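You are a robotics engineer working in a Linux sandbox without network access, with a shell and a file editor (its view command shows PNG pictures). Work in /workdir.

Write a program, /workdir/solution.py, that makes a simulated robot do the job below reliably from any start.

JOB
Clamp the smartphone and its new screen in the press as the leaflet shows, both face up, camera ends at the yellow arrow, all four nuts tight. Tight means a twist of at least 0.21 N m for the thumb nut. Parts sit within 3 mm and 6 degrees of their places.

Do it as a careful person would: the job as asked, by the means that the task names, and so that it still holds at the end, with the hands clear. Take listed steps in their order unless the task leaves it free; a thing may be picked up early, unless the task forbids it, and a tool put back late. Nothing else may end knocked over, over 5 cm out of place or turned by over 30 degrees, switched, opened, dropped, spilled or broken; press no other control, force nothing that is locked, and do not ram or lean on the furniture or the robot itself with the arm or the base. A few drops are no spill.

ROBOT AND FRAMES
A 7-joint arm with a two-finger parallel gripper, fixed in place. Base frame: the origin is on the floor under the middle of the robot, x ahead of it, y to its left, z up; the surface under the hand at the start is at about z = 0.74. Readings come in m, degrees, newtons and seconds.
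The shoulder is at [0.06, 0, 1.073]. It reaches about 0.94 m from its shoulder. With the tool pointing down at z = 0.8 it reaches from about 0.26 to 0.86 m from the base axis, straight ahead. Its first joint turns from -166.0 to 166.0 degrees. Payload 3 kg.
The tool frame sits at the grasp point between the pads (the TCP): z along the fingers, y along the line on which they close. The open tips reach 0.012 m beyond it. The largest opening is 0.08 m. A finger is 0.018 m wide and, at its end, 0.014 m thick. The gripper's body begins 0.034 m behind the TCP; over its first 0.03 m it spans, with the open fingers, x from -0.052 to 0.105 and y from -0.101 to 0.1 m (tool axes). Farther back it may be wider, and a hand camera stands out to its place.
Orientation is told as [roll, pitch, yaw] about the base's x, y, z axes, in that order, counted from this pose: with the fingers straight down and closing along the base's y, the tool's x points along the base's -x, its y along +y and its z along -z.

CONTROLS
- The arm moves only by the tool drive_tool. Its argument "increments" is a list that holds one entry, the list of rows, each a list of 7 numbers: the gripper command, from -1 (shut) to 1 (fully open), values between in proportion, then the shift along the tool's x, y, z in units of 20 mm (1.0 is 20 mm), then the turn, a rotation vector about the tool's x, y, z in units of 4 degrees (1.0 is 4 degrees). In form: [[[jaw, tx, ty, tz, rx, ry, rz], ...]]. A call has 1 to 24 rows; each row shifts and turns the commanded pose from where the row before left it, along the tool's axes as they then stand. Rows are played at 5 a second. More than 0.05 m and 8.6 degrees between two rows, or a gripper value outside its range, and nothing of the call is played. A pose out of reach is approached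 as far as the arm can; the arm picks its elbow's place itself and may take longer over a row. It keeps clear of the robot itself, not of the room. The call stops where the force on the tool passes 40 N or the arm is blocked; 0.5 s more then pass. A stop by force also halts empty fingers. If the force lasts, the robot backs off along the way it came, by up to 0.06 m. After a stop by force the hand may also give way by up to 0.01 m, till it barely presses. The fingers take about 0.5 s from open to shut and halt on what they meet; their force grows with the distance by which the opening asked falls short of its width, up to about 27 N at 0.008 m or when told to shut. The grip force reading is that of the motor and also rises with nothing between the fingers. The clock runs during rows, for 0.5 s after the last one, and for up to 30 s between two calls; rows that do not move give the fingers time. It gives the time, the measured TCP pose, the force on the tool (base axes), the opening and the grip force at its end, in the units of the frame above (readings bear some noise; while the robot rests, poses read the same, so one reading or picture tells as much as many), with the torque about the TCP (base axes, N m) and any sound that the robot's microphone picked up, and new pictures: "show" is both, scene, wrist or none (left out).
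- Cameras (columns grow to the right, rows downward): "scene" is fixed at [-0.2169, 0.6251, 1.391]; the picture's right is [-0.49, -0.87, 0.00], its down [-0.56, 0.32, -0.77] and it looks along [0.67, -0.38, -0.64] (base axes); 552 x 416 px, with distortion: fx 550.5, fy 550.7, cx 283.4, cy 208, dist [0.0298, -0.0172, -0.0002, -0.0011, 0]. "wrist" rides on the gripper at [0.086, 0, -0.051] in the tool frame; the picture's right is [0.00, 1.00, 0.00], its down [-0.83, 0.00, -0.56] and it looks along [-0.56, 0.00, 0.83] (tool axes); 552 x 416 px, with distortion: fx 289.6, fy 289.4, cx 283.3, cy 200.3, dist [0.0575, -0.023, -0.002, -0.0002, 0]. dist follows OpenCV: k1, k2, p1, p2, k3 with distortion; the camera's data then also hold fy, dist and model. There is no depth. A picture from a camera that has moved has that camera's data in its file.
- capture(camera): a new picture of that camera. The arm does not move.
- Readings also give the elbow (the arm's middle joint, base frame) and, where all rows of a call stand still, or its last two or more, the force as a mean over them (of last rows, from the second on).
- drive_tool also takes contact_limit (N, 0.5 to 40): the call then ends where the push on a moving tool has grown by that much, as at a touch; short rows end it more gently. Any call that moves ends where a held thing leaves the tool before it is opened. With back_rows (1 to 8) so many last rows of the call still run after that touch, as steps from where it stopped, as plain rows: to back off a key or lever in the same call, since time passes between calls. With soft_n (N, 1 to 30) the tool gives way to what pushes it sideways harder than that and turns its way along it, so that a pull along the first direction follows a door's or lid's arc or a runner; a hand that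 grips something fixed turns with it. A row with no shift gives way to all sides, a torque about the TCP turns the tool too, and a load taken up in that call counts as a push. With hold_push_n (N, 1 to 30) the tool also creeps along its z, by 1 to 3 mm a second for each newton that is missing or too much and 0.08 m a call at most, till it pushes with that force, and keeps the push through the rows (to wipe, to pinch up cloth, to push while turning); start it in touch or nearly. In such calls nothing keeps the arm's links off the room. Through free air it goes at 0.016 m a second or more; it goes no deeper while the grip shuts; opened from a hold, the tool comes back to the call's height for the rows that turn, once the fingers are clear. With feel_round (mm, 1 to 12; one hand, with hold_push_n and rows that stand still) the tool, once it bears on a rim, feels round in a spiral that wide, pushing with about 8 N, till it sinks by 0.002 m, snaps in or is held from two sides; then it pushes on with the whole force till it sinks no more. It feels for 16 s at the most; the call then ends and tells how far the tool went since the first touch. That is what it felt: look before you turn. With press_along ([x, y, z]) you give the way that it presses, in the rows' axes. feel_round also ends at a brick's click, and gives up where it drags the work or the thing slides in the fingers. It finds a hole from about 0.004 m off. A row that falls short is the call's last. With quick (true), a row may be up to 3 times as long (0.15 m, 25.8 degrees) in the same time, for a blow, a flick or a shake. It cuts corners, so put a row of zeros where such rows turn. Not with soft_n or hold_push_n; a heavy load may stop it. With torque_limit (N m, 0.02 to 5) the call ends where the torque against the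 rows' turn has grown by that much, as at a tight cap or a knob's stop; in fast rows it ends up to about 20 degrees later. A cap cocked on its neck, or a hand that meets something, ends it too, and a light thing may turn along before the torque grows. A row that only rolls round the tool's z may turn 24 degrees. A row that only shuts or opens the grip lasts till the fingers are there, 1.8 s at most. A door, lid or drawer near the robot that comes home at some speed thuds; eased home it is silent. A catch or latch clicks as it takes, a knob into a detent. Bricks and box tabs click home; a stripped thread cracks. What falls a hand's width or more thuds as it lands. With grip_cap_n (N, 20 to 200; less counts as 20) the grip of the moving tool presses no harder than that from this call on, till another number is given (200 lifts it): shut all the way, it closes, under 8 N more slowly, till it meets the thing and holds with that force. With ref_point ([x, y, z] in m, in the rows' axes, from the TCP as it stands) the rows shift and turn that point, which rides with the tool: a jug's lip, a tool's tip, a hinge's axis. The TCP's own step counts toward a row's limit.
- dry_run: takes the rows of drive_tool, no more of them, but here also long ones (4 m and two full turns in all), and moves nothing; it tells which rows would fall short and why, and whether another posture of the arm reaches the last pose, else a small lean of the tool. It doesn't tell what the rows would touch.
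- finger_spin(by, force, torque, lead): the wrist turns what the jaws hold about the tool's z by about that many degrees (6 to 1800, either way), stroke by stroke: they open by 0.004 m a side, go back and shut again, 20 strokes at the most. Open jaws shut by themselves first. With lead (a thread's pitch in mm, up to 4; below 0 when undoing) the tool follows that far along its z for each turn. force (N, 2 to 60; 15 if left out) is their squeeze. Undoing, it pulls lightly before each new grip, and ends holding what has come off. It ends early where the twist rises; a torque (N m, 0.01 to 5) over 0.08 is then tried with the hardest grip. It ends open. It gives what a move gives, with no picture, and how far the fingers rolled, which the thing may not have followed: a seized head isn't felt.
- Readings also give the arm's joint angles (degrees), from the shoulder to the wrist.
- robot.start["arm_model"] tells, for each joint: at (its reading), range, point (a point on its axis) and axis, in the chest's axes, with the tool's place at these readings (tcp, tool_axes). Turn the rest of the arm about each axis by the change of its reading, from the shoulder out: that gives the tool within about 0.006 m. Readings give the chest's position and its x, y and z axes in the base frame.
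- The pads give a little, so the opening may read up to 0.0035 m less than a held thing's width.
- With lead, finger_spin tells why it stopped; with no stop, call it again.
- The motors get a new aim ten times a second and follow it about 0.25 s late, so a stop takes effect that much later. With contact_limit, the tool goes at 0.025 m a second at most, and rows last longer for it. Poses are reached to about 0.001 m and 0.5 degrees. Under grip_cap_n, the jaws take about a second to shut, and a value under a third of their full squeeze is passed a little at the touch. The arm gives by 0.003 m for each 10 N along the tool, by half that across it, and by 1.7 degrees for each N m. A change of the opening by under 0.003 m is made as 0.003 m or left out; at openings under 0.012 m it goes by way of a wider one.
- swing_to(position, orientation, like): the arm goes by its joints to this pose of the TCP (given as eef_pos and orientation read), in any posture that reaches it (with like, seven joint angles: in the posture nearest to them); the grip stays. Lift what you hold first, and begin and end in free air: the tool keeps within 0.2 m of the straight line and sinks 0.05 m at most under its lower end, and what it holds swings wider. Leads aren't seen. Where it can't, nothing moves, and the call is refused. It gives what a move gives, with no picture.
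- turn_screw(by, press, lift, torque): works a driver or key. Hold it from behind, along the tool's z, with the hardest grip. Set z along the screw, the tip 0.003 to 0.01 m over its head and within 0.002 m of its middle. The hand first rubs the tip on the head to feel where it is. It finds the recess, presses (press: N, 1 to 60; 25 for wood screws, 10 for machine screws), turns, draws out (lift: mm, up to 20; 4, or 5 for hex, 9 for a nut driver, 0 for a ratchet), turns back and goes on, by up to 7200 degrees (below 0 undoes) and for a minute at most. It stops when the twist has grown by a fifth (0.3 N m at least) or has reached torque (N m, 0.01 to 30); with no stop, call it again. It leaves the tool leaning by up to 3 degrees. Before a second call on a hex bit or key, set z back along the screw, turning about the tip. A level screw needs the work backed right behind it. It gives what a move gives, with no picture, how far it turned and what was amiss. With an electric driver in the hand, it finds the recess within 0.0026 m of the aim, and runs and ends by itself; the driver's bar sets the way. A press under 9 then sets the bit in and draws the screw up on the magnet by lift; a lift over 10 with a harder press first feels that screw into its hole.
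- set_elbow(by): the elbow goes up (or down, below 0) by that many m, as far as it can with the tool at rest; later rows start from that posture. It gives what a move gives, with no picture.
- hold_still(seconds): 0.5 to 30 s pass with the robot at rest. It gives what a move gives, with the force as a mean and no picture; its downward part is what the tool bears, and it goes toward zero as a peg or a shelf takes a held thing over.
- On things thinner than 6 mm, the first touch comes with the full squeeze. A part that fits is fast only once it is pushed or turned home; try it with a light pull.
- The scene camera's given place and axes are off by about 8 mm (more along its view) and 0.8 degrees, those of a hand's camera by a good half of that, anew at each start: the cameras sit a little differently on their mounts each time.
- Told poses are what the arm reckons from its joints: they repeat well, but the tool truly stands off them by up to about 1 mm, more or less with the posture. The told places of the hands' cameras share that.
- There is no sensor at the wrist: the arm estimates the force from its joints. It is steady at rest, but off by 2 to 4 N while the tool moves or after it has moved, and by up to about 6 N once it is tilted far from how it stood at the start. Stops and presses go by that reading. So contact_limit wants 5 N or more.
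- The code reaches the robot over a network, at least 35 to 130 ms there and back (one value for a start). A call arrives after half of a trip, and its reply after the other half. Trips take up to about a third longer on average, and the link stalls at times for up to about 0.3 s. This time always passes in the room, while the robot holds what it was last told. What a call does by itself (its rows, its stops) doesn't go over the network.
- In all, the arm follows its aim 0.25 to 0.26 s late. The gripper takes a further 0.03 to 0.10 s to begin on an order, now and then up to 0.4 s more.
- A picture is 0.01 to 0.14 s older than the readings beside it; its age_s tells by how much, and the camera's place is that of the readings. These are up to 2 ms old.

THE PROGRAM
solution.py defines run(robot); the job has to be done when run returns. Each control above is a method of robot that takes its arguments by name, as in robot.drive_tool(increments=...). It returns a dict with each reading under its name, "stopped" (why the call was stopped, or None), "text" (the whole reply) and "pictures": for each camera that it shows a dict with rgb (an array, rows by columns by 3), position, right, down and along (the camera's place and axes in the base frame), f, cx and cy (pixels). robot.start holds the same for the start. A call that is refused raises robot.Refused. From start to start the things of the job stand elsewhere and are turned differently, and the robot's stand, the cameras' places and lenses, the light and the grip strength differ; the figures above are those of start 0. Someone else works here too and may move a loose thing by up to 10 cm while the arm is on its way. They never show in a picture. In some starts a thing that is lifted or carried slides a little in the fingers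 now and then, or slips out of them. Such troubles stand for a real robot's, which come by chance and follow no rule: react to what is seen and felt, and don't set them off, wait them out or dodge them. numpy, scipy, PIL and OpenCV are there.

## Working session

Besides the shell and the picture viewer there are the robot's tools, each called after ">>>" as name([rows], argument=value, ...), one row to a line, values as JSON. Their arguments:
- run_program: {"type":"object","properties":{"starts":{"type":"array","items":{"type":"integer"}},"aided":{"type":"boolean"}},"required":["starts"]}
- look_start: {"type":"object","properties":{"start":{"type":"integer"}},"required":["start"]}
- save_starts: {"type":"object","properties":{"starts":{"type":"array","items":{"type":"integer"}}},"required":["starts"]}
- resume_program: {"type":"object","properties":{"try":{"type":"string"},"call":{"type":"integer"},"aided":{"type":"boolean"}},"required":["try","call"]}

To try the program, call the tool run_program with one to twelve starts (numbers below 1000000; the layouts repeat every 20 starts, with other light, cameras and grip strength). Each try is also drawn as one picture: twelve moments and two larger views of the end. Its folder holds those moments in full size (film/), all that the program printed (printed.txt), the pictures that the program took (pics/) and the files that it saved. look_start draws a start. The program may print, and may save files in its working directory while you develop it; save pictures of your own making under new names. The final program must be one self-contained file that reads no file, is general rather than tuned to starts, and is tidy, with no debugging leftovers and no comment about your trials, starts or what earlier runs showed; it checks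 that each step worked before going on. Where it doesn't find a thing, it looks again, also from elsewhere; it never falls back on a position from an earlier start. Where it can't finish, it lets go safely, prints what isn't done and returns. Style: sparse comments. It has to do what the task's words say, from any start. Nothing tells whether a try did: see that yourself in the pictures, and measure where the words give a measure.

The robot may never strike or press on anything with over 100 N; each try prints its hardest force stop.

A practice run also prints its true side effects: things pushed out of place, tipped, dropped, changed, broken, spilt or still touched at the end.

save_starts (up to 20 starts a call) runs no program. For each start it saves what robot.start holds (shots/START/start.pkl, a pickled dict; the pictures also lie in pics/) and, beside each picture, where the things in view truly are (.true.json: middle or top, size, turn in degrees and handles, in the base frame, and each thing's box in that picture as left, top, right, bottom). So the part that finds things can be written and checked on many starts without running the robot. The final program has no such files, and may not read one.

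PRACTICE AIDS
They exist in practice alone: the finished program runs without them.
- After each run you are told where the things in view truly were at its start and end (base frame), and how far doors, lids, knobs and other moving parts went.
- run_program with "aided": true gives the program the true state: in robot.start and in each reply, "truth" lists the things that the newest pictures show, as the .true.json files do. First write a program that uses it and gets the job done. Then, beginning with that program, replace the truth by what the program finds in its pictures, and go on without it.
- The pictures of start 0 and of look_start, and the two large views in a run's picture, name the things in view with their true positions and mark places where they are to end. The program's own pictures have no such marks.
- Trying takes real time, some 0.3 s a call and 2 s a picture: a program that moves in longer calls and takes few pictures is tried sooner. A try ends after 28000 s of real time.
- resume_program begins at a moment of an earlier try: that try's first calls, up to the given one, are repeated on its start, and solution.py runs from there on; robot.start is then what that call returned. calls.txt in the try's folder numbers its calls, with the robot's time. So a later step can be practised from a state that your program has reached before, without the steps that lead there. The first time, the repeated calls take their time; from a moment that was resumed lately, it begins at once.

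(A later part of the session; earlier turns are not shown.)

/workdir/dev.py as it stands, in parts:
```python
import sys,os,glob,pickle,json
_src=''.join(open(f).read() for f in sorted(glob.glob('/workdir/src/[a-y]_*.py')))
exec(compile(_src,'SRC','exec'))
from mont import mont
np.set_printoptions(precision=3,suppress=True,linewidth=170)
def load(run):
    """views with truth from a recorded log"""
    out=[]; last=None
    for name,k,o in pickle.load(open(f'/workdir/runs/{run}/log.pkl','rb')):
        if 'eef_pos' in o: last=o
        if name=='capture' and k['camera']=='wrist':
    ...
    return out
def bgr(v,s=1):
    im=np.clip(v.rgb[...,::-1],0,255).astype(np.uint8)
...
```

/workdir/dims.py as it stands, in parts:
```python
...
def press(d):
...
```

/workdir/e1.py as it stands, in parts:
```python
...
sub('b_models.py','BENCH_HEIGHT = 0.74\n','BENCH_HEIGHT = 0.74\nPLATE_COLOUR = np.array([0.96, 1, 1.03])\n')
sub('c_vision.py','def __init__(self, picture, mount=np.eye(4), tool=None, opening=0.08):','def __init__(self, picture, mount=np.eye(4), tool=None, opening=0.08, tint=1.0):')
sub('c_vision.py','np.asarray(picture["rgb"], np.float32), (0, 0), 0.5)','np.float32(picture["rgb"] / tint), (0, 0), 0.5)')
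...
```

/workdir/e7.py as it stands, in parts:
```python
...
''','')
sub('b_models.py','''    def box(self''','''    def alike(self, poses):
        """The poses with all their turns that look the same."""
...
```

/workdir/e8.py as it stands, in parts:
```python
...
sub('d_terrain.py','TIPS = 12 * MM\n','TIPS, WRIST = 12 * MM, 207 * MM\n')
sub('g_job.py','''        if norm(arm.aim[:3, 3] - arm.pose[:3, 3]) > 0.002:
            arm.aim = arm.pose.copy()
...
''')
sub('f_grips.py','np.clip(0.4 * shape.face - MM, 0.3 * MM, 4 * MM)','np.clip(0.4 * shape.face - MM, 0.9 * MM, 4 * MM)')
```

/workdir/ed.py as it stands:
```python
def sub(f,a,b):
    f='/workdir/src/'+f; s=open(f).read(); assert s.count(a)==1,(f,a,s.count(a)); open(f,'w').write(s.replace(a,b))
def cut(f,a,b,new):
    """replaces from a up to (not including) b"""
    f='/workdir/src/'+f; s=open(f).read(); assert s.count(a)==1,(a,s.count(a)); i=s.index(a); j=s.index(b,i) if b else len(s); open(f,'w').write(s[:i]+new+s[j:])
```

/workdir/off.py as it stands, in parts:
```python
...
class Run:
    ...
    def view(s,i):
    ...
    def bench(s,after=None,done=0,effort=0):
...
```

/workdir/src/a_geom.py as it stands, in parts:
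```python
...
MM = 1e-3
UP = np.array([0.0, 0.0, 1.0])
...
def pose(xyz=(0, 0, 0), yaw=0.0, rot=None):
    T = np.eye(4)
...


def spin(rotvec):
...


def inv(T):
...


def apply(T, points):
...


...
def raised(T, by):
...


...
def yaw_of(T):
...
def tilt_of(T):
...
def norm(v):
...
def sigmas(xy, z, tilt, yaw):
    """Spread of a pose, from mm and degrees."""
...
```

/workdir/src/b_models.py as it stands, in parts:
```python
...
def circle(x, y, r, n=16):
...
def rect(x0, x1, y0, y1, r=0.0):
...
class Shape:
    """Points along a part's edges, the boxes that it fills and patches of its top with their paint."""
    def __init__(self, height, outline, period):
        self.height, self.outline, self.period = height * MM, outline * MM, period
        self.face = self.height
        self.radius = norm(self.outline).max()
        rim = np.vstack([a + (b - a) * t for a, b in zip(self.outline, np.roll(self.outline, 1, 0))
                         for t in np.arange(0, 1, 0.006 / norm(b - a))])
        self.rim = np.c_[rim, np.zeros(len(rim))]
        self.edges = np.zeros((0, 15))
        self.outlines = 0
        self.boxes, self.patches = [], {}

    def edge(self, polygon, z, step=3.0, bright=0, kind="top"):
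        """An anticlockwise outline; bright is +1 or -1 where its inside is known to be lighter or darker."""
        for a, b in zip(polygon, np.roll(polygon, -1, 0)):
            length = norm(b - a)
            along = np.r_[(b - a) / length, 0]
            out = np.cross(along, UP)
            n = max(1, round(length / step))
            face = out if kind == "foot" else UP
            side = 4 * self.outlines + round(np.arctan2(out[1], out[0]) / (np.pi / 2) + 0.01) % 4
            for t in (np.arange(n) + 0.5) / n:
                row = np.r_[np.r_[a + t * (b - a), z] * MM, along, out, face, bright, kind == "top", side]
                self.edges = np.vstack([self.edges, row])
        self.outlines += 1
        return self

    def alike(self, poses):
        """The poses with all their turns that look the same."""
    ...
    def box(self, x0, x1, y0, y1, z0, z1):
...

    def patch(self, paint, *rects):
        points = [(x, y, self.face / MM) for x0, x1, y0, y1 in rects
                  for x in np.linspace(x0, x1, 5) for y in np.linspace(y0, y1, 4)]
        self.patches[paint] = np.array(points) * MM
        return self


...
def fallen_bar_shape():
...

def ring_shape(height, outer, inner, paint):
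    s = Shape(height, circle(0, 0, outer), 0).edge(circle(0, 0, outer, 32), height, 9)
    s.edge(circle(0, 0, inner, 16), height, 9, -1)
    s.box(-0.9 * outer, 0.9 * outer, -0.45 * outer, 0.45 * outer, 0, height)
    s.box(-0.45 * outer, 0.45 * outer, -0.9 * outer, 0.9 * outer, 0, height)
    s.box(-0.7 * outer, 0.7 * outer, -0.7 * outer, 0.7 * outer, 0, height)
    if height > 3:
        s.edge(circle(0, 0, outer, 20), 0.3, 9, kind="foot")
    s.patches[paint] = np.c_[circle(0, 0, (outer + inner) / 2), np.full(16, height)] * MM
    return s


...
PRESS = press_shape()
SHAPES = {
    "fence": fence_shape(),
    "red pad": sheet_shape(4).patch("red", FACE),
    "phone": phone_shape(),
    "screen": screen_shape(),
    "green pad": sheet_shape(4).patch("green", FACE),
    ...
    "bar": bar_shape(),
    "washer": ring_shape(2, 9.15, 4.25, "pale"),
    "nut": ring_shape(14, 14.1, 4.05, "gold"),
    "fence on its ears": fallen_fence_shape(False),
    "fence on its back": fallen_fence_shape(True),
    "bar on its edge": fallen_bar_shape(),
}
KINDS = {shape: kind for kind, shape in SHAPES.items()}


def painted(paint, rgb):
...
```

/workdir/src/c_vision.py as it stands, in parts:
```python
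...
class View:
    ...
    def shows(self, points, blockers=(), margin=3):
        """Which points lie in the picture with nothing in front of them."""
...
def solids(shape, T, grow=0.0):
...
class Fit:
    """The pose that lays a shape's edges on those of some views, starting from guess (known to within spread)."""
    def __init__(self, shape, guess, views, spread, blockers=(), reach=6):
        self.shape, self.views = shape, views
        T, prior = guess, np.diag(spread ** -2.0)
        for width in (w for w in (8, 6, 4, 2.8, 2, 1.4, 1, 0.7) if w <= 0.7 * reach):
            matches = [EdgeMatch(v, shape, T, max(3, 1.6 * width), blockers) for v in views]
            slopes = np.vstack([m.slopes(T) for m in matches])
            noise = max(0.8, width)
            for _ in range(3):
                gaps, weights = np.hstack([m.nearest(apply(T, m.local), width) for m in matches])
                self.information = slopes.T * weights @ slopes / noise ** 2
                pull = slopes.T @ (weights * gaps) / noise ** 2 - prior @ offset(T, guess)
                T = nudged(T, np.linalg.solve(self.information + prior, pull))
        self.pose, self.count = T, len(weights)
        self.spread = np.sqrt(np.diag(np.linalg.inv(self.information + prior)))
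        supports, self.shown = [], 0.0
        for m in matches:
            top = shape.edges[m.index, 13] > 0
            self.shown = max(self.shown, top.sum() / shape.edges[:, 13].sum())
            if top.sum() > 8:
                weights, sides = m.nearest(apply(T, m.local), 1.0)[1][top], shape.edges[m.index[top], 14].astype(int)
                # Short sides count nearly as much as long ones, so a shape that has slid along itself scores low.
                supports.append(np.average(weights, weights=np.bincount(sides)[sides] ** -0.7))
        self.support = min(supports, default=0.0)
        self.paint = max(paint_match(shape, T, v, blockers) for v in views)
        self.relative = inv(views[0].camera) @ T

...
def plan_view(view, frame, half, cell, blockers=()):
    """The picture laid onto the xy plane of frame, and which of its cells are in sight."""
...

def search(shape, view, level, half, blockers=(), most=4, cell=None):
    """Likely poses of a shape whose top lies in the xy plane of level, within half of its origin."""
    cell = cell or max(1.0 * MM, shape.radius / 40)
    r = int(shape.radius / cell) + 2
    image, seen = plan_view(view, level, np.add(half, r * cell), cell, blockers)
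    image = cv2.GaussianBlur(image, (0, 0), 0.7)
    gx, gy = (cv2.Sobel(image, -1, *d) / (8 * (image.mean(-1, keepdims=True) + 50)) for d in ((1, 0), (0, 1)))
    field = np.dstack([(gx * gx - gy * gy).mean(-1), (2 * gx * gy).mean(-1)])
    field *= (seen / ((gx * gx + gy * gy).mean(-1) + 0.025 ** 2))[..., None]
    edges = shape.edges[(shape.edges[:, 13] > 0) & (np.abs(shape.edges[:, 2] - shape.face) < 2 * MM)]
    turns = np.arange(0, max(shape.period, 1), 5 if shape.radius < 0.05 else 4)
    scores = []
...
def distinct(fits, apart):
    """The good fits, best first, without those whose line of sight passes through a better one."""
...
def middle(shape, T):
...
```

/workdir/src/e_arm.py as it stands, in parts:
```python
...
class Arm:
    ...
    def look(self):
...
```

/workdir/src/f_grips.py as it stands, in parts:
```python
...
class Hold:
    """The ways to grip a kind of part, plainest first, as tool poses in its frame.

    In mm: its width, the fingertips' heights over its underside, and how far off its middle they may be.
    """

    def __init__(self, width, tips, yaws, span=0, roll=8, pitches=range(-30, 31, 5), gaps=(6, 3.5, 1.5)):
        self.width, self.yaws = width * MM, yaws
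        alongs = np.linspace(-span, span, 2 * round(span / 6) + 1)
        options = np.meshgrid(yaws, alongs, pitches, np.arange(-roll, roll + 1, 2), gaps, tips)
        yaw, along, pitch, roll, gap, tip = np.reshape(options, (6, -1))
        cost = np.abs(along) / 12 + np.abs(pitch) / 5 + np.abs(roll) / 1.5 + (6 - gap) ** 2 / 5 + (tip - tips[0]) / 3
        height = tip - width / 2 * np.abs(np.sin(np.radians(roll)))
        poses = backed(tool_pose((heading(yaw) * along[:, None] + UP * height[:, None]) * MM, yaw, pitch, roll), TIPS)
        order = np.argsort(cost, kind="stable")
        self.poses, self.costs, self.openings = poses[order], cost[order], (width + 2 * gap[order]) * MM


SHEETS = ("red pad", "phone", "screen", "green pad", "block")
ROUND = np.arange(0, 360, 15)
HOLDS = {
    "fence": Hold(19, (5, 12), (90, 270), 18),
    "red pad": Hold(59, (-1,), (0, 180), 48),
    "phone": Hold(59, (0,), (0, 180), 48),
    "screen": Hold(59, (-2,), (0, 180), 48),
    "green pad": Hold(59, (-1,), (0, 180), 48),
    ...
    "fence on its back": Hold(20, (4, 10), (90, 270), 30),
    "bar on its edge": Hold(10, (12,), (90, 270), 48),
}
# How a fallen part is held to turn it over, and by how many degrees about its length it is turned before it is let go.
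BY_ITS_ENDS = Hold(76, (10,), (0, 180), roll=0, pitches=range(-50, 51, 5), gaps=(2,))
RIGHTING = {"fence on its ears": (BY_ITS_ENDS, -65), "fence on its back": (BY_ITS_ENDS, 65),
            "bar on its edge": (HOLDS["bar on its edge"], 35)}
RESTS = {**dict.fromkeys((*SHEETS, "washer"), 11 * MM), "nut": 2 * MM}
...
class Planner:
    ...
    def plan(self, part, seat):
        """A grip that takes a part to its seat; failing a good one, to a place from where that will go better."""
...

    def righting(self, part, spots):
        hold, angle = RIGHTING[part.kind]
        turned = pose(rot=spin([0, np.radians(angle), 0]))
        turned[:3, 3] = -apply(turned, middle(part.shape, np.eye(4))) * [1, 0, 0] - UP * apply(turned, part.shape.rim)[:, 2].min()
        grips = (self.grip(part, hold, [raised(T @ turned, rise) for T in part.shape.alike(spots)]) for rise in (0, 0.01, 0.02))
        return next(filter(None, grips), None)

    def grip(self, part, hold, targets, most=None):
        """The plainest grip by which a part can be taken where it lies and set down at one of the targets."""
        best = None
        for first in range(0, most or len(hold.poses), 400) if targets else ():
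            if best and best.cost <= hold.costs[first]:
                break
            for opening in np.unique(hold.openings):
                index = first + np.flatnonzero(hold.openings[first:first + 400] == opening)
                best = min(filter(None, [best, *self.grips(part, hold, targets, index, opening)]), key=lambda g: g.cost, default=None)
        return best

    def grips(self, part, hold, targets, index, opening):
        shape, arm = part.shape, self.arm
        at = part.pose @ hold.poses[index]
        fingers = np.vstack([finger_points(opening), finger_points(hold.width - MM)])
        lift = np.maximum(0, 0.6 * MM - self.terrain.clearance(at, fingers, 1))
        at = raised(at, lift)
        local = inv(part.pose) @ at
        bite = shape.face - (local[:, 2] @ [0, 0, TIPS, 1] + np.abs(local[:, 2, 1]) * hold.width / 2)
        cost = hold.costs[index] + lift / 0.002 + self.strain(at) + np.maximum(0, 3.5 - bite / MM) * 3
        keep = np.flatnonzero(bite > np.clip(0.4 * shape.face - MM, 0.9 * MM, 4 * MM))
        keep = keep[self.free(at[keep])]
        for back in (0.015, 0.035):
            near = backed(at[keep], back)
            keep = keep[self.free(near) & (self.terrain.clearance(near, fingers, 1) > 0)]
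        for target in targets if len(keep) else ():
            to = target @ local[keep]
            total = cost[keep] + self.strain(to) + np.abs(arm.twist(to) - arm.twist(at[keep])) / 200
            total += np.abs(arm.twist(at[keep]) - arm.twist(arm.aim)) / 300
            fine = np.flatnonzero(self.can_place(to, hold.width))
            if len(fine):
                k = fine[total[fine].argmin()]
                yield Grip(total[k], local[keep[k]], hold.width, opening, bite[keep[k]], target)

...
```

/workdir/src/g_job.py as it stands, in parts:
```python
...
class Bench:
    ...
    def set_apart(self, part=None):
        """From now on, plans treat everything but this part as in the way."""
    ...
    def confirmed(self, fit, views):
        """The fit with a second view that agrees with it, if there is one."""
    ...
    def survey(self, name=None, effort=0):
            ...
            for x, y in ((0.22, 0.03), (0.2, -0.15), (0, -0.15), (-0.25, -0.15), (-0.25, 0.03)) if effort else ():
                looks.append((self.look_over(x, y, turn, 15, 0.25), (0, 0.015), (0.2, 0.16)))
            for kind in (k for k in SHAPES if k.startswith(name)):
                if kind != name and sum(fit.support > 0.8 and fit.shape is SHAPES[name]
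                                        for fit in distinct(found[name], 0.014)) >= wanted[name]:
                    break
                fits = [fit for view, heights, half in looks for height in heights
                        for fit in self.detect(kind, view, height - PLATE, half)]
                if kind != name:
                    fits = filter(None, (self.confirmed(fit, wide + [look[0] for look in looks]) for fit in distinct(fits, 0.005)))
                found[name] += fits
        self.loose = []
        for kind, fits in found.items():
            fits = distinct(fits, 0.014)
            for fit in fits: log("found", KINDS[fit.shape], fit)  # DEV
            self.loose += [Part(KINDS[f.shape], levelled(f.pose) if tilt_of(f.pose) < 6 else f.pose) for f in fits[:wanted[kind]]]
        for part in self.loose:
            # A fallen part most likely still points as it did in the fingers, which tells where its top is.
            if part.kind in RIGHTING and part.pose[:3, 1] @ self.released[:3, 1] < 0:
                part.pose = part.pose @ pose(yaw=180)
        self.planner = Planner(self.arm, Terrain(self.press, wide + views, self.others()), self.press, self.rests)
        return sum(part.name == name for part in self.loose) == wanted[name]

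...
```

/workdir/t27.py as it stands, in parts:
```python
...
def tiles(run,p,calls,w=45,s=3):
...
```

View /workdir/v/a.png

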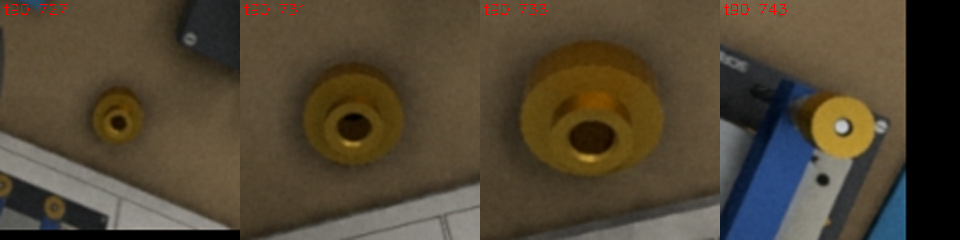

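```bash
cd /workdir && python3 t26.py 034_start83 250 1000 washer | grep truth | awk '$NF>0' | cut -c1-70 | tr '\n' ';'; echo; sed -n '/^441 DROP/,/^546 TROUBLE/p' runs/034_start83/dev.txt | grep -v "found nut" | cut -c1-150; echo; python3 t26.py 034_start97 222 1000 washer | grep truth | cut -c7-70 | tr '\n' ';';  sed -n '/^401 DROP/,/^544 TROUBLE/p' runs/034_start97/dev.txt | grep -v "found nut" | cut -c1-150
```

```text
truth [-310, -190, -2] tilt 0 250 415 166;truth [-192, -106, -2] tilt 90 250 1000 751;truth [-226, -194, -2] tilt 0 250 317 68;truth [-186, -196, -2] tilt 0 250 339 90;truth [-34, -50, 74] tilt 0 318 319 2;truth [-36, -50, 62] tilt 0 320 320 1;truth [-38, -50, 62] tilt 0 321 322 2;truth [-38, -50, 58] tilt 0 323 323 1;truth [-38, -50, 58] tilt 5 324 324 1;truth [-38, -48, 40] tilt 10 325 326 2;truth [-38, -48, 36] tilt 5 327 327 1;truth [-38, -48, 38] tilt 0 328 439 112;truth [-184, -194, -2] tilt 0 340 341 2;truth [14, 66, 70] tilt 0 342 342 1;truth [34, 110, -14] tilt 0 343 436 94;truth [-2, 74, 64] tilt 0 416 416 1;truth [40, 52, 74] tilt 0 417 417 1;truth [40, 50, 74] tilt 0 418 418 1;truth [38, 50, 62] tilt 0 419 421 3;truth [40, 50, 62] tilt 0 422 423 2;truth [38, 50, 44] tilt 0 424 424 1;truth [38, 50, 38] tilt 0 425 1000 576;truth [36, 110, -14] tilt 0 437 438 2;truth [-28, 58, 74] tilt 0 439 439 1;truth [-36, -48, 38] tilt 0 440 1000 561;truth [6, 56, 2] tilt 0 440 483 44;truth [4, 56, 2] tilt 0 484 484 1;truth [8, 72, -6] tilt 60 485 1000 516;
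441 DROP washer [-30.32  56.08  70.7 ]
441 TROUBLE the arm stopped on its way (test drop)
455 found washer <[416.5 460.7 756.5] yaw -44.6 tilt 1.3 sup 0.89 shown 1.00 paint 1.00>
477 found washer <[416.6 460.5 756.2] yaw -44.6 tilt 1.1 sup 0.91 shown 1.00 paint 1.00>
477 found washer <[608.2 444.9 735.2] yaw -45.0 tilt 33.9 sup 0.70 shown 1.00 paint 1.00>
479 look <[417.  460.7 757. ] yaw -44.6 tilt 0.2 sup 0.96 shown 1.00 paint 1.00>
481 look <[417.2 461.1 754.4] yaw -44.6 tilt 0.6 sup 0.79 shown 1.00 paint 1.00>
481 == washer None
481 shove [ 4.37 60.96 16.39  4.37 80.96 16.39] 30.0
488 look None
488 TROUBLE the washer isn't where it was
544 found washer <[ 82.  688.3 739. ] yaw -45.6 tilt 23.4 sup 0.74 shown 1.00 paint 1.00>
544 found washer <[ 66.7 705.7 738.1] yaw -44.1 tilt 26.7 sup 0.71 shown 1.00 paint 0.94>
546 look None
546 TROUBLE the washer isn't where it was

[-312, -190, -4] tilt 0 222 374 153;[-44, -78, -14] tilt 0 222 244 23;[-228, -188, -4] tilt 0 222 304 83;[-186, -190, -4] tilt 0 222 396 175;[-42, -80, -14] tilt 10 245 245 1;[-42, -80, -14] tilt 0 246 273 28;[-42, -88, -14] tilt 5 274 274 1;[-42, -88, -14] tilt 0 275 286 12;[-38, -52, 72] tilt 0 287 287 1;[-38, -50, 72] tilt 0 288 288 1;[-38, -50, 60] tilt 0 289 291 2;[-36, -50, 60] tilt 0 290 292 2;[-38, -48, 60] tilt 0 293 293 1;[-36, -50, 36] tilt 0 294 480 187;[-226, -190, -4] tilt 0 305 306 2;[8, 68, 68] tilt 0 307 307 1;[4, 166, -6] tilt 90 308 1000 693;[-312, -190, -4] tilt 5 375 376 2;[-2, 74, 60] tilt 0 377 377 1;[38, 50, 72] tilt 0 378 379 2;[38, 52, 58] tilt 0 380 380 1;[40, 50, 60] tilt 0 381 384 2;[40, 52, 58] tilt 0 382 382 1;[38, 52, 60] tilt 0 383 383 1;[40, 50, 40] tilt 0 385 385 1;[40, 50, 36] tilt 0 386 480 95;[-186, -190, -4] tilt 5 397 398 2;[-76, 36, 46] tilt 0 399 399 1;[-76, 36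, 22] tilt 0 400 470 71;[-78, 36, 22] tilt 5 471 472 2;[-36, 50, 70] tilt 0 473 474 2;[-36, 50, 58] tilt 0 475 475 1;[-36, 50, 60] tilt 0 476 479 3;[-38, 50, 60] tilt 0 477 477 1;[-38, 50, 38] tilt 0 480 480 1;[38, 50, 36] tilt 0 481 1000 520;[-38, -50, 36] tilt 0 481 1000 520;[-38, 50, 36] tilt 0 481 1000 520;401 DROP washer [-79.02  35.73  45.45]
401 TROUBLE the arm stopped on its way (test drop)
415 found washer <[522.8 469.2 780.6] yaw -45.1 tilt 2.8 sup 0.91 shown 1.00 paint 1.00>
437 found washer <[533.9 467.  761. ] yaw -45.0 tilt 5.5 sup 0.75 shown 1.00 paint 1.00>
459 found washer <[525.4 474.6 771. ] yaw -45.0 tilt 0.9 sup 0.81 shown 1.00 paint 1.00>
459 found washer <[260.4 655.8 739.6] yaw -44.6 tilt 25.2 sup 0.73 shown 1.00 paint 1.00>
459 found washer <[245.5 672.6 738.1] yaw -44.4 tilt 28.2 sup 0.73 shown 1.00 paint 0.88>
459 found washer <[671.5 502.2 752.2] yaw -45.0 tilt 31.1 sup 0.72 shown 1.00 paint 0.94>
459 found washer <[272.9 642.5 739.2] yaw -45.1 tilt 23.5 sup 0.72 shown 1.00 paint 0.88>
461 look <[522.9 471.3 776.4] yaw -45.0 tilt 0.5 sup 0.79 shown 1.00 paint 1.00>
463 look <[522.9 471.3 775.9] yaw -45.0 tilt 1.9 sup 0.79 shown 1.00 paint 1.00>
463 == washer [  8.3  30.    1.4   0.    0.    0.   12.6 -38.   50.   35. ]
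470 down None [-0.03  0.29 -0.44 -4.28  2.46  4.2 ]
471 shut 0.0164 19.8 [ 0.07  0.69 -0.34  1.69  0.45  4.21]
472 held <[522.6 471.7 775.7] yaw -45.0 tilt 2.2 sup 0.97 shown 0.73 paint 1.00> 0.0164 [ -0.45   0.2    0.06 -13.53  36.01   0.06]
474 held <[561.5 452.7 825.1] yaw -45.1 tilt 0.7 sup 0.99 shown 0.75 paint 1.00> 0.0164 [ 0.15  0.12 -0.1  -7.21  4.85  0.23]
474 press <[551.9 390.3 755.8] yaw -45.1 tilt 0.1 sup 0.85 shown 0.36 paint 1.00> [-0.19 -0.37  0.03  0.85  1.13 -0.43]
480 set 0.0012 [-0.16  0.43  1.15  4.48 -3.48 -0.39] False
483 seated <[560.  452.4 790.8] yaw -45.0 tilt 0.1 sup 0.92 shown 0.65 paint 1.00> [-0.64 -0.41  0.07  0.68  0.57  0.  ]
484 elbow [0.2579, 0.143, 1.29] [32.2, 33.8, 10.8, 100.0, -5.9, 44.4, -60.0] ach, approached as far as the arm can: row 1 chest position: [-0.0004, -0
486 look None
486 TROUBLE the washer isn't where it was
542 found washer <[245.3 671.6 738.6] yaw -44.5 tilt 27.3 sup 0.72 shown 1.00 paint 0.94>
542 found washer <[271.9 642.4 738.9] yaw -46.0 tilt 25.6 sup 0.70 shown 1.00 paint 0.81>
542 found washer <[673.5 511.8 740.2] yaw -42.8 tilt 36.9 sup 0.70 shown 1.00 paint 0.94>
544 look None
544 TROUBLE the washer isn't where it was
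```

```bash
cd /workdir && cat > t28.py <<'E'
from t27 import *
def best(run,p,a,b,n=4):
    R=Run(run); q=apply(R.press,np.array(p)*MM); o=[]
    for c in R.caps:
        if a<=c<=b:
            v=R.view(c)
            if v.shows(q[None],solids(PRESS,R.press),12)[0]: o.append((round(norm(v.eye-q),2),c))
    print(run,p,o); return [c for d,c in sorted(o)[:n]]
rows=[]
for run,p,a,b in (('034_start104',(232,-96,2),1028,1090),('034_start104',(-138,-70,-2),1150,1215),('034_start83',(-192,-106,-2),251,310),('034_start83',(8,72,-6),486,545),('034_start97',(4,166,-6),309,370)):
    t=tiles(run,p,best(run,p,a,b,6),25,3); t+= [0*t[0]]*(6-len(t)); rows.append(np.hstack(t))
cv2.imwrite('v/a.png',np.vstack(rows))
E
python3 t28.py | sed 's/np.float64//g'
```

```text
034_start104 (232, -96, 2) [((0.53), 1031), ((0.44), 1037), ((0.33), 1039), ((0.53), 1043), ((0.44), 1050), ((0.33), 1052), ((0.21), 1056), ((0.24), 1058), ((0.28), 1067), ((0.22), 1085), ((0.18), 1087)]
034_start104 (-138, -70, -2) [((0.47), 1152), ((0.46), 1154), ((0.37), 1156), ((0.35), 1158), ((0.26), 1162), ((0.47), 1164), ((0.46), 1166), ((0.35), 1171), ((0.28), 1175), ((0.27), 1183), ((0.17), 1187), ((0.47), 1190), ((0.46), 1192), ((0.37), 1194), ((0.35), 1196), ((0.26), 1200), ((0.19), 1202), ((0.47), 1204), ((0.46), 1206), ((0.37), 1208), ((0.35), 1210), ((0.26), 1214)]
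034_start83 (-192, -106, -2) [((0.52), 254), ((0.5), 256), ((0.37), 258), ((0.38), 260), ((0.32), 264), ((0.52), 266), ((0.5), 268), ((0.37), 270), ((0.38), 272), ((0.34), 282), ((0.26), 284), ((0.52), 288), ((0.5), 290), ((0.37), 292), ((0.38), 294), ((0.3), 304), ((0.27), 306), ((0.26), 308), ((0.25), 310)]
034_start83 (8, 72, -6) [((0.19), 488), ((0.5), 490), ((0.41), 496), ((0.28), 500), ((0.51), 502), ((0.29), 512), ((0.35), 514), ((0.51), 524), ((0.41), 530), ((0.3), 534), ((0.39), 544)]
034_start97 (4, 166, -6) [((0.55), 313), ((0.58), 315), ((0.33), 323), ((0.55), 325), ((0.58), 327), ((0.55), 347), ((0.58), 349), ((0.47), 355), ((0.37), 359)]
```

View /workdir/v/a.png

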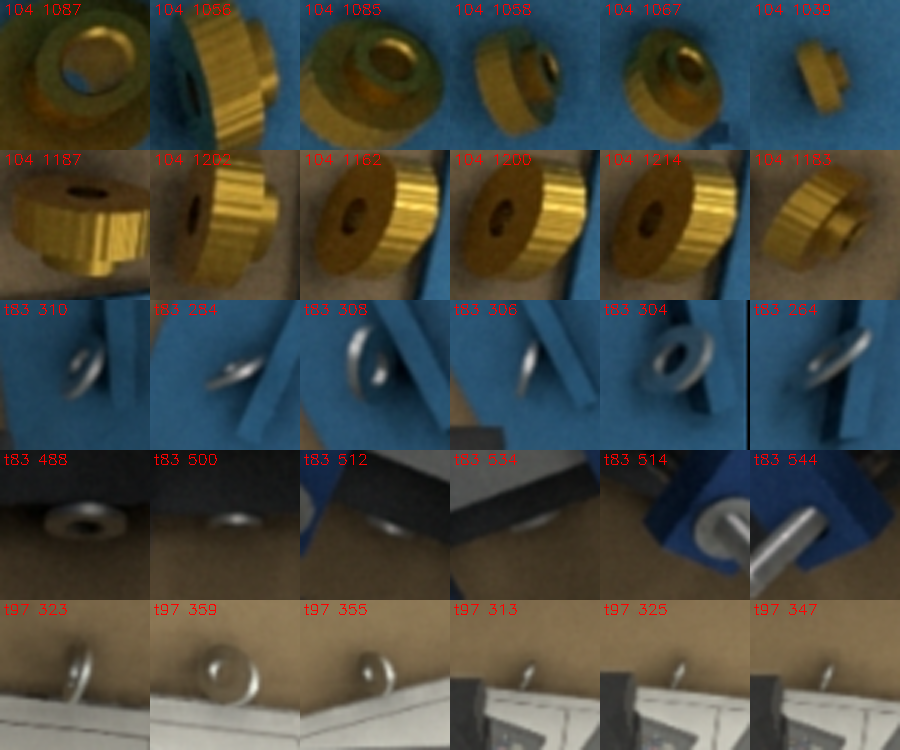

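```bash
cd /workdir && cp -r src src_bak1 && python3 - <<'E'
from ed import *
sub('b_models.py','''        self.boxes, self.patches = [], {}

    def edge(self, polygon, z, step=3.0, bright=0, kind="top"):
        """An anticlockwise outline; bright is +1 or -1 where its inside is known to be lighter or darker."""
''','''        self.boxes, self.patches = [], {}
        self.flat = True

    def edge(self, polygon, z, step=3.0, bright=0, kind="top"):
        """An anticlockwise outline; bright is +1 or -1 where its inside is known to be lighter or darker.

        It is seen from above (top), from below (under) or from outside (side, and foot, which may be faint).
        """
''')
sub('b_models.py','''            face = out if kind == "foot" else UP
''','''            face = {"top": UP, "under": -UP}.get(kind, out)
''')
sub('b_models.py','bright, kind == "top", side]','bright, kind != "foot", side]')
sub('b_models.py','''def ring_shape(height, outer, inner, paint):
    s = Shape(height, circle(0, 0, outer), 0).edge(circle(0, 0, outer, 32), height, 9)
    s.edge(circle(0, 0, inner, 16), height, 9, -1)
    s.box(-0.9 * outer, 0.9 * outer, -0.45 * outer, 0.45 * outer, 0, height)
    s.box(-0.45 * outer, 0.45 * outer, -0.9 * outer, 0.9 * outer, 0, height)
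    s.box(-0.7 * outer, 0.7 * outer, -0.7 * outer, 0.7 * outer, 0, height)
    if height > 3:
        s.edge(circle(0, 0, outer, 20), 0.3, 9, kind="foot")
    s.patches[paint] = np.c_[circle(0, 0, (outer + inner) / 2), np.full(16, height)] * MM
    return s
''','''def ring_shape(foot, height, outer, inner, paint):
    s = Shape(height, circle(0, 0, outer), 0).edge(circle(0, 0, outer, 32), height, 9)
    s.edge(circle(0, 0, inner, 16), height, 9, -1).drum(outer, foot, height)
    if height > 3:
        s.edge(circle(0, 0, outer, 20), foot, 9, kind="foot")
    s.patches[paint] = np.c_[circle(0, 0, (outer + inner) / 2), np.full(16, height)] * MM
    return s


def overturned_nut_shape(disc=9, hub=7):
    s = Shape(14, circle(0, 0, 14.1), 0).edge(circle(0, 0, 14.1, 32), disc, 9).edge(circle(0, 0, 14.1, 20), 0.3, 9, kind="foot")
    s.edge(circle(0, 0, hub, 20), 14, 9).edge(circle(0, 0, 4.05, 16), 14, 9, -1).drum(14.1, 0, disc).drum(hub, disc, 14)
    s.face = disc * MM
    s.patches["gold"] = np.c_[circle(0, 0, 11), np.full(16, disc)] * MM
    return s


def rolling_nut_shape(disc=9, hub=7):
    """A nut on its rim, its hub towards +x."""
    s = Shape(28.2, rect(-disc / 2, 14 - disc / 2, -14.1, 14.1), 360).drum(14.1, 0, disc).drum(hub, disc, 14)
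    for r, z, kind in ((14.1, 0, "under"), (14.1, disc, "top"), (hub, 14, "top")):
        s.edge(circle(0, 0, r, 28), z, 9, kind=kind).edge(circle(0, 0, r, 28), z, 9, kind="side")
    s.edge(circle(0, 0, 4.05, 12), 0, 9, kind="under").edge(circle(0, 0, 4.05, 12), 14, 9)
    T = pose(np.array([-disc / 2, 0, 14.1]) * MM, rot=spin([0, np.pi / 2, 0]))
    s.edges[:, :12] = np.c_[apply(T, s.edges[:, :3]), (s.edges[:, 3:12].reshape(-1, 3) @ T[:3, :3].T).reshape(-1, 9)]
    s.boxes, s.flat = [np.sort(apply(T, box), 0) for box in s.boxes], False
    return s.patch("gold", (-2, 2, -4, 4))
''')
sub('b_models.py','''    def patch(self, paint, *rects):''','''    def drum(self, r, z0, z1):
        for x, y in np.array([(0.9, 0.45), (0.45, 0.9), (0.7, 0.7)]) * r:
            self.box(-x, x, -y, y, z0, z1)
        return self

    def patch(self, paint, *rects):''')
sub('b_models.py','ring_shape(2, 9.15','ring_shape(0, 2, 9.15')
sub('b_models.py','ring_shape(14, 14.1','ring_shape(5, 14, 14.1')
sub('b_models.py','''    "bar on its edge": fallen_bar_shape(),
''','''    "bar on its edge": fallen_bar_shape(),
    "nut on its head": overturned_nut_shape(),
    "nut on its rim": rolling_nut_shape(),
''')
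sub('c_vision.py','''            self.shown = max(self.shown, top.sum() / shape.edges[:, 13].sum())
''','''            self.shown = max(self.shown, min(1, top.sum() / shape.edges[:, 13].sum() / (1 if shape.flat else 0.4)))
''')
sub('c_vision.py','''def search(shape, view, level, half, blockers=(), most=4, cell=None):
    """Likely poses of a shape whose top lies in the xy plane of level, within half of its origin."""
    cell = cell or max(1.0 * MM, shape.radius / 40)
''','''def search_by_gold(shape, view, level, half, blockers):
    level = raised(level, -shape.height / 2)
    image, seen = plan_view(view, level, np.add(half, 0.02), 2 * MM, blockers)
    gold = np.float32(painted("gold", image) & seen)
    lump = cv2.GaussianBlur(gold, (0, 0), 3) - cv2.GaussianBlur(gold, (0, 0), 9)
    for cell in np.argwhere((lump > 0.3) & (lump == cv2.dilate(lump, np.ones((13, 13)))))[:8]:
        xy = (cell - (np.array(lump.shape) - 1) / 2)[::-1] * 2 * MM
        fits = [Fit(shape, level @ pose([*xy, -shape.height / 2], yaw), [view], sigmas(4, 2, 2, 15), blockers)
                for yaw in range(0, 360, 30)]
        yield max(fits, key=lambda f: f.support).pose


def search(shape, view, level, half, blockers=(), most=4):
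    """Likely poses of a shape whose top lies in the xy plane of level, within half of its origin."""
    if not shape.flat:
        return list(search_by_gold(shape, view, level, half, blockers))
    cell = max(1.0 * MM, shape.radius / 40)
''')
E
grep -n "cell=" src/*.py; cat dev.py | head -20; ./build.sh x_dev.py; cat > t29.py <<'E'
from off import *
import dev
cases=[('034_start104',(232,-96,2),(1039,1056,1058,1067,1085,1087)),('034_start104',(-138,-70,-2),(1156,1162,1183,1187,1202))]
Rs={}
for disc,hub in ((9,7),(8,7),(10,7),(9,6.5),(9,7.5),(9,8)):
    sh=rolling_nut_shape(disc,hub); o=[]
    for run,p,cs in cases:
        R=Rs.setdefault(run,None) or Run(run); Rs[run]=R
        for c in cs:
            v=R.view(c); t=time.time()
            Ts=search(sh,v,R.press@pose(np.array([p[0]+5,p[1]-4,p[2]+14])*MM),(.03,.03))
            fs=[Fit(sh,T,[v],sigmas(4,4,3,4),(),4) for T in Ts]; f=max(fs,key=lambda f:f.support,default=None)
            o.append(f.support if f else 0)
            if (disc,hub)==(9,7): print(c,f and ((apply(inv(R.press),f.pose[:3,3])*1e3).round(),f),round(time.time()-t,1))
    print(disc,hub,np.round(o,2),np.mean(o))
R=Run('034_start90')
for disc,hub in ((9,7),(8,7),(10,7),(9,6.5),(9,7.5),(9,8)):
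    sh=overturned_nut_shape(disc,hub); f=Fit(sh,R.press@pose([.121,.122,-.016]),[R.view(731),R.view(733)],sigmas(4,4,3,4),(),9); print(disc,hub,f)
E
python3 t29.py
```

```text
import sys,os,glob,pickle,json
_src=''.join(open(f).read() for f in sorted(glob.glob('/workdir/src/[a-y]_*.py')))
exec(compile(_src,'SRC','exec'))
from mont import mont
np.set_printoptions(precision=3,suppress=True,linewidth=170)
def load(run):
    """views with truth from a recorded log"""
    out=[]; last=None
    for name,k,o in pickle.load(open(f'/workdir/runs/{run}/log.pkl','rb')):
        if 'eef_pos' in o: last=o
        if name=='capture' and k['camera']=='wrist':
            v=View(o['pictures']['wrist'],tool=read_pose(last),opening=last['grip_width']); v.truth=o.get('truth'); out.append(v)
    return out
def bgr(v,s=1):
    im=np.clip(v.rgb[...,::-1],0,255).astype(np.uint8)
    return cv2.resize(im,None,fx=s,fy=s,interpolation=cv2.INTER_CUBIC) if s!=1 else im.copy()
1039 (array([234., -95., -11.]), <[615.4 333.8 744.5] yaw -179.3 tilt 0.7 sup 0.96 shown 0.47 paint 1.00>) 0.1
1056 (array([234., -94.,  -9.]), <[616.  334.9 746.5] yaw -178.9 tilt 1.0 sup 0.91 shown 0.99 paint 1.00>) 0.1
1058 (array([234., -94., -11.]), <[615.7 334.1 744.2] yaw -179.8 tilt 0.7 sup 0.84 shown 1.00 paint 1.00>) 0.1
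1067 (array([235., -83., -15.]), <[625.  341.5 741.1] yaw 28.8 tilt 2.8 sup 0.58 shown 0.78 paint 0.00>) 0.1
1085 (array([235., -93., -13.]), <[617.5 335.  742.6] yaw 0.7 tilt 0.3 sup 0.85 shown 0.83 paint 1.00>) 0.1
1087 (array([245., -81., -13.]), <[632.7 335.6 742.4] yaw 0.9 tilt 5.5 sup 0.52 shown 0.78 paint 0.00>) 0.1
1156 (array([-135.,  -71.,  -14.]), <[372.  612.6 741.5] yaw 124.7 tilt 2.2 sup 0.79 shown 1.00 paint 1.00>) 0.1
1162 (array([-135.,  -72.,  -12.]), <[371.9 611.6 743.3] yaw 127.8 tilt 2.2 sup 0.83 shown 0.96 paint 1.00>) 0.1
1183 (array([-134.,  -71.,  -16.]), <[372.6 611.9 739.3] yaw 126.2 tilt 2.3 sup 0.71 shown 1.00 paint 1.00>) 0.1
1187 (array([-135.,  -71.,  -13.]), <[372.  612.6 742.6] yaw 126.8 tilt 0.8 sup 0.87 shown 1.00 paint 1.00>) 0.1
1202 (array([-138.,  -71.,  -17.]), <[369.6 614.6 738.9] yaw -140.4 tilt 4.3 sup 0.57 shown 1.00 paint 1.00>) 0.1
9 7 [0.96 0.91 0.84 0.58 0.85 0.52 0.79 0.83 0.71 0.87 0.57] 0.7672457404460181
8 7 [0.85 0.83 0.76 0.57 0.8  0.38 0.73 0.8  0.63 0.45 0.46] 0.659304874017342
10 7 [0.91 0.8  0.77 0.58 0.86 0.53 0.77 0.91 0.65 0.76 0.74] 0.7522745459683912
9 6.5 [0.95 0.89 0.82 0.58 0.85 0.52 0.79 0.84 0.71 0.85 0.59] 0.7636907250109041
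9 7.5 [0.95 0.93 0.85 0.58 0.85 0.52 0.78 0.88 0.71 0.45 0.54] 0.7312812559517137
9 8 [0.96 0.94 0.84 0.58 0.9  0.52 0.77 0.88 0.71 0.51 0.51] 0.7366894769703389
9 7 <[691.  423.9 738.8] yaw -45.1 tilt 3.0 sup 0.63 shown 1.00 paint 1.00>
8 7 <[690.9 423.8 739.7] yaw -45.1 tilt 5.6 sup 0.57 shown 1.00 paint 1.00>
10 7 <[690.7 423.8 738.3] yaw -45.1 tilt 1.4 sup 0.70 shown 1.00 paint 1.00>
9 6.5 <[691.  423.8 738.8] yaw -45.2 tilt 2.4 sup 0.61 shown 1.00 paint 1.00>
9 7.5 <[690.8 423.8 739. ] yaw -45.1 tilt 2.2 sup 0.69 shown 1.00 paint 1.00>
9 8 <[690.6 423.6 739.4] yaw -45.2 tilt 0.8 sup 0.73 shown 1.00 paint 1.00>
```

```bash
cd /workdir && cat > t29.py <<'E'
from off import *
R=Run('034_start104'); R2=Run('034_start90')
A=[R.view(c) for c in (1056,1058,1085,1087)]; B=[R.view(c) for c in (1162,1183,1187,1202)]; C=[R2.view(731),R2.view(733)]
def each(sh,T,vs):
    f=Fit(sh,T,vs,sigmas(4,3,2,8),(),9); return f,np.mean([Fit(sh,f.pose,[v],sigmas(.4,.4,.3,.5),(),3).support for v in vs])
for disc in (9,9.5,10,10.5):
  for hub in (7,7.5,8,8.5):
    sh=rolling_nut_shape(disc,hub); o=[]
    for y in (180,0): o.append(each(sh,pose([.616,.3345,.744],y),A)[1])
    for y in (126,-54): o.append(each(sh,pose([.372,.612,.741],y),B)[1])
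    o.append(each(overturned_nut_shape(disc,hub),R2.press@pose([.121,.122,-.016]),C)[1])
    print(disc,hub,np.round(o,2))
E
python3 t29.py
```

```text
9 7 [0.76 0.72 0.81 0.59 0.65]
9 7.5 [0.83 0.72 0.82 0.58 0.73]
9 8 [0.88 0.7  0.82 0.57 0.77]
9 8.5 [0.82 0.7  0.81 0.57 0.72]
9.5 7 [0.76 0.71 0.8  0.58 0.68]
9.5 7.5 [0.83 0.71 0.82 0.57 0.75]
9.5 8 [0.87 0.71 0.82 0.57 0.78]
9.5 8.5 [0.81 0.7  0.81 0.57 0.74]
10 7 [0.74 0.69 0.75 0.54 0.7 ]
10 7.5 [0.79 0.68 0.76 0.53 0.74]
10 8 [0.82 0.68 0.77 0.53 0.75]
10 8.5 [0.77 0.68 0.76 0.53 0.74]
10.5 7 [0.71 0.66 0.71 0.5  0.7 ]
10.5 7.5 [0.77 0.64 0.72 0.49 0.71]
10.5 8 [0.77 0.62 0.72 0.5  0.7 ]
10.5 8.5 [0.72 0.61 0.71 0.5  0.7 ]
```

```bash
cd /workdir && python3 - <<'E'
from ed import *
cut('b_models.py','def overturned_nut_shape','FACE = ','''def overturned_nut_shape():
    s = Shape(14, circle(0, 0, 14.1), 0).edge(circle(0, 0, 14.1, 32), 9.3, 9).edge(circle(0, 0, 14.1, 20), 0.3, 9, kind="foot")
    s.edge(circle(0, 0, 8, 20), 14, 9).edge(circle(0, 0, 4.05, 16), 14, 9).drum(14.1, 0, 9.3).drum(8, 9.3, 14)
    s.face = 9.3 * MM
    return s.patch("gold", (10, 12, -3, 3), (-12, -10, -3, 3))


def rolling_nut_shape():
    """A nut on its rim, its hub towards +x."""
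    s = Shape(28.2, rect(-4.6, 9.4, -14.1, 14.1), 360).drum(14.1, 0, 9.3).drum(8, 9.3, 14)
    for r, z, kind in ((14.1, 0, "under"), (14.1, 9.3, "top"), (8, 14, "top")):
        s.edge(circle(0, 0, r, 28), z, 9, kind=kind).edge(circle(0, 0, r, 28), z, 9, kind="side")
    s.edge(circle(0, 0, 4.05, 12), 0, 9, kind="under").edge(circle(0, 0, 4.05, 12), 14, 9)
    T = pose(np.array([-4.6, 0, 14.1]) * MM, rot=spin([0, np.pi / 2, 0]))
    s.edges[:, :12] = np.c_[apply(T, s.edges[:, :3]), (s.edges[:, 3:12].reshape(-1, 3) @ T[:3, :3].T).reshape(-1, 9)]
    s.boxes, s.flat = [np.sort(apply(T, box), 0) for box in s.boxes], False
    return s.patch("gold", (-2, 2, -4, 4))


''')
sub('b_models.py','ring_shape(5, 14, 14.1','ring_shape(4.7, 14, 14.1')
sub('f_grips.py','''    In mm: its width, the fingertips' heights over its underside, and how far off its middle they may be.
    """

    def __init__(self, width, tips, yaws, span=0, roll=8, pitches=range(-30, 31, 5), gaps=(6, 3.5, 1.5)):
        self.width, self.yaws = width * MM, yaws
''','''    In mm: its width, the fingertips' heights over its underside, how far off its middle they may be,
    and how far under its top they have to be at least.
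    """

    def __init__(self, width, tips, yaws, span=0, roll=8, pitches=range(-30, 31, 5), gaps=(6, 3.5, 1.5), bite=0.9):
        self.width, self.yaws, self.bite = width * MM, yaws, bite * MM
''')
sub('f_grips.py','bite > np.clip(0.4 * shape.face - MM, 0.9 * MM, 4 * MM))','bite > max(hold.bite, min(0.4 * shape.face - MM, 4 * MM)))')
sub('f_grips.py','''    "bar on its edge": Hold(10, (12,), (90, 270), 48),
}''','''    "bar on its edge": Hold(10, (12,), (90, 270), 48),
    "nut on its head": Hold(28, (1,), ROUND, roll=0, pitches=STEEP, gaps=(5,)),
    "nut on its rim": Hold(28, (9,), (0, 180), 6, pitches=STEEP, bite=16),
}''')
sub('f_grips.py','''ROUND = np.arange(0, 360, 15)
''','''ROUND, STEEP = range(0, 360, 15), range(-50, 51, 5)
''')
sub('f_grips.py','''BY_ITS_ENDS = Hold(76, (10,), (0, 180), roll=0, pitches=range(-50, 51, 5), gaps=(2,))
RIGHTING = {"fence on its ears": (BY_ITS_ENDS, -65), "fence on its back": (BY_ITS_ENDS, 65),
            "bar on its edge": (HOLDS["bar on its edge"], 35)}''','''BY_ITS_ENDS = Hold(76, (10,), (0, 180), roll=0, pitches=STEEP, gaps=(2,))
RIGHTING = {"fence on its ears": -65, "fence on its back": 65, "bar on its edge": 35, "nut on its head": 85, "nut on its rim": 75}''')
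sub('f_grips.py','''# How a fallen part is held to turn it over, and by how many degrees about its length it is turned before it is let go.
BY_ITS_ENDS = Hold(76, (10,), (0, 180), roll=0, pitches=STEEP, gaps=(2,))
''','''BY_ITS_ENDS = Hold(76, (10,), (0, 180), roll=0, pitches=STEEP, gaps=(2,))
# By how many degrees about its y axis a fallen part is turned before it is let go.
''')
cut('f_grips.py','    def righting(self','    def grip(self','''    def righting(self, part, spots):
        shape, hold = part.shape, BY_ITS_ENDS if part.name == "fence" else HOLDS[part.kind]
        turned = pose(rot=spin([0, np.radians(RIGHTING[part.kind]), 0]))
        turned[:3, 3] = -apply(turned, middle(shape, np.eye(4))) * [1, 0, 0] - UP * apply(turned, shape.rim)[:, 2].min()
        targets = np.array([T @ turned for T in shape.alike(spots)] if shape.period else shape.alike([T @ turned for T in spots]))
        grips = (self.grip(part, hold, list(raised(targets, rise))) for rise in (0, 0.01, 0.02) if spots)
        return next(filter(None, grips), None)

''')
sub('g_job.py','''                if kind != name:
                    fits = filter(None, (self.confirmed(fit, wide + [look[0] for look in looks]) for fit in distinct(fits, 0.005)))
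                found[name] += fits
''','''                found[name] += fits
''')
sub('g_job.py','''                found[name] += fits
        self.loose = []
''','''                found[name] += fits
            sure = [fit for fit in found[name] if fit.shape is SHAPES[name] and fit.support > 0.9]
            doubtful = [fit for shape in KINDS for fit in distinct([f for f in found[name] if f.shape is shape], 0.005)]
            seen = wide + [look[0] for look in looks]
            found[name] = sure + list(filter(None, (self.confirmed(fit, seen) for fit in doubtful if fit not in sure)))
        self.loose = []
''')
sub('g_job.py','''            if part.kind in RIGHTING and part.pose[:3, 1]''','''            if part.kind.startswith("fence on") and part.pose[:3, 1]''')
E
cat > t30.py <<'E'
from off import *
import dev
def go(run,after,done,effort=0):
    R=Run(run); t=time.time(); dev.log=lambda *a: None
    J=R.bench(after,done,effort); k=J.seats[done].kind
    print(run,after,[(p.kind,(apply(inv(R.press),p.pose[:3,3])*1e3).round().astype(int).tolist(),round(yaw_of(p.pose)),round(tilt_of(p.pose))) for p in J.loose if p.name==k],round(time.time()-t))
    for p in J.loose:
        if p.kind in RIGHTING:
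            t=time.time(); J.set_apart(p); g=J.planner.plan(p,J.seats[done])
            print('   ',p.kind,g and (round(g.cost,1),round(g.bite*1e3,1),round(tilt_of(p.pose@g.pose)),round(tilt_of(g.target@g.pose)),round(tilt_of(g.target)),(apply(inv(R.press),g.target[:3,3])*1e3).round()),round(time.time()-t,1))
    return R,J
if __name__=='__main__':
    go('034_start90',715,14); go('034_start104',1027,13); go('034_start104',1148,14); go('034_start97',1042,14); go('034_start97',401,11); go('034_start83',441,11);  go('034_start104',245,9)
E
python3 t30.py
```

```text
034_start90 715 [('nut', [151, -42, -16], -45, 0), ('nut', [168, -232, -15], -45, 0), ('nut on its head', [123, 120, -16], -45, 0)] 10
    nut on its head (np.float64(5.8), np.float64(6.4), 15, 70, 85, array([  28., -190.,   18.])) 0.3
034_start104 1027 [('nut', [139, -146, -17], -45, 0), ('nut', [323, -177, -12], -45, 0), ('nut', [223, -251, -14], -45, 0), ('nut on its rim', [234, -94, -11], -179, 0)] 7
    nut on its rim (np.float64(5.6), np.float64(19.2), 20, 55, 75, array([  10., -200.,   -7.])) 0.3
034_start104 1148 [('nut on its rim', [236, -94, -14], -179, 0), ('nut on its rim', [-136, -72, -15], 127, 0), ('nut on its rim', [-93, 0, -10], -46, 0)] 10
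    nut on its rim (np.float64(5.6), np.float64(19.2), 20, 55, 75, array([  10., -198.,   -7.])) 0.4
    nut on its rim (np.float64(4.8), np.float64(19.2), 20, 55, 75, array([  14., -208.,   -7.])) 0.2
    nut on its rim (np.float64(6.9), np.float64(16.2), 10, 65, 75, array([ -10., -218.,    3.])) 0.2
034_start97 1042 [('nut', [329, -146, -15], -45, 0), ('nut', [328, -201, -17], -45, 0)] 8
034_start97 401 [('washer', [-76, 35, 25], -45, 0)] 4
034_start83 441 [('washer', [4, 56, -1], -45, 0)] 3
034_start104 245 [('washer', [-166, -221, -5], -45, 0), ('washer', [-209, -222, -4], -45, 0), ('washer', [-250, -224, -4], -45, 0)] 4
```

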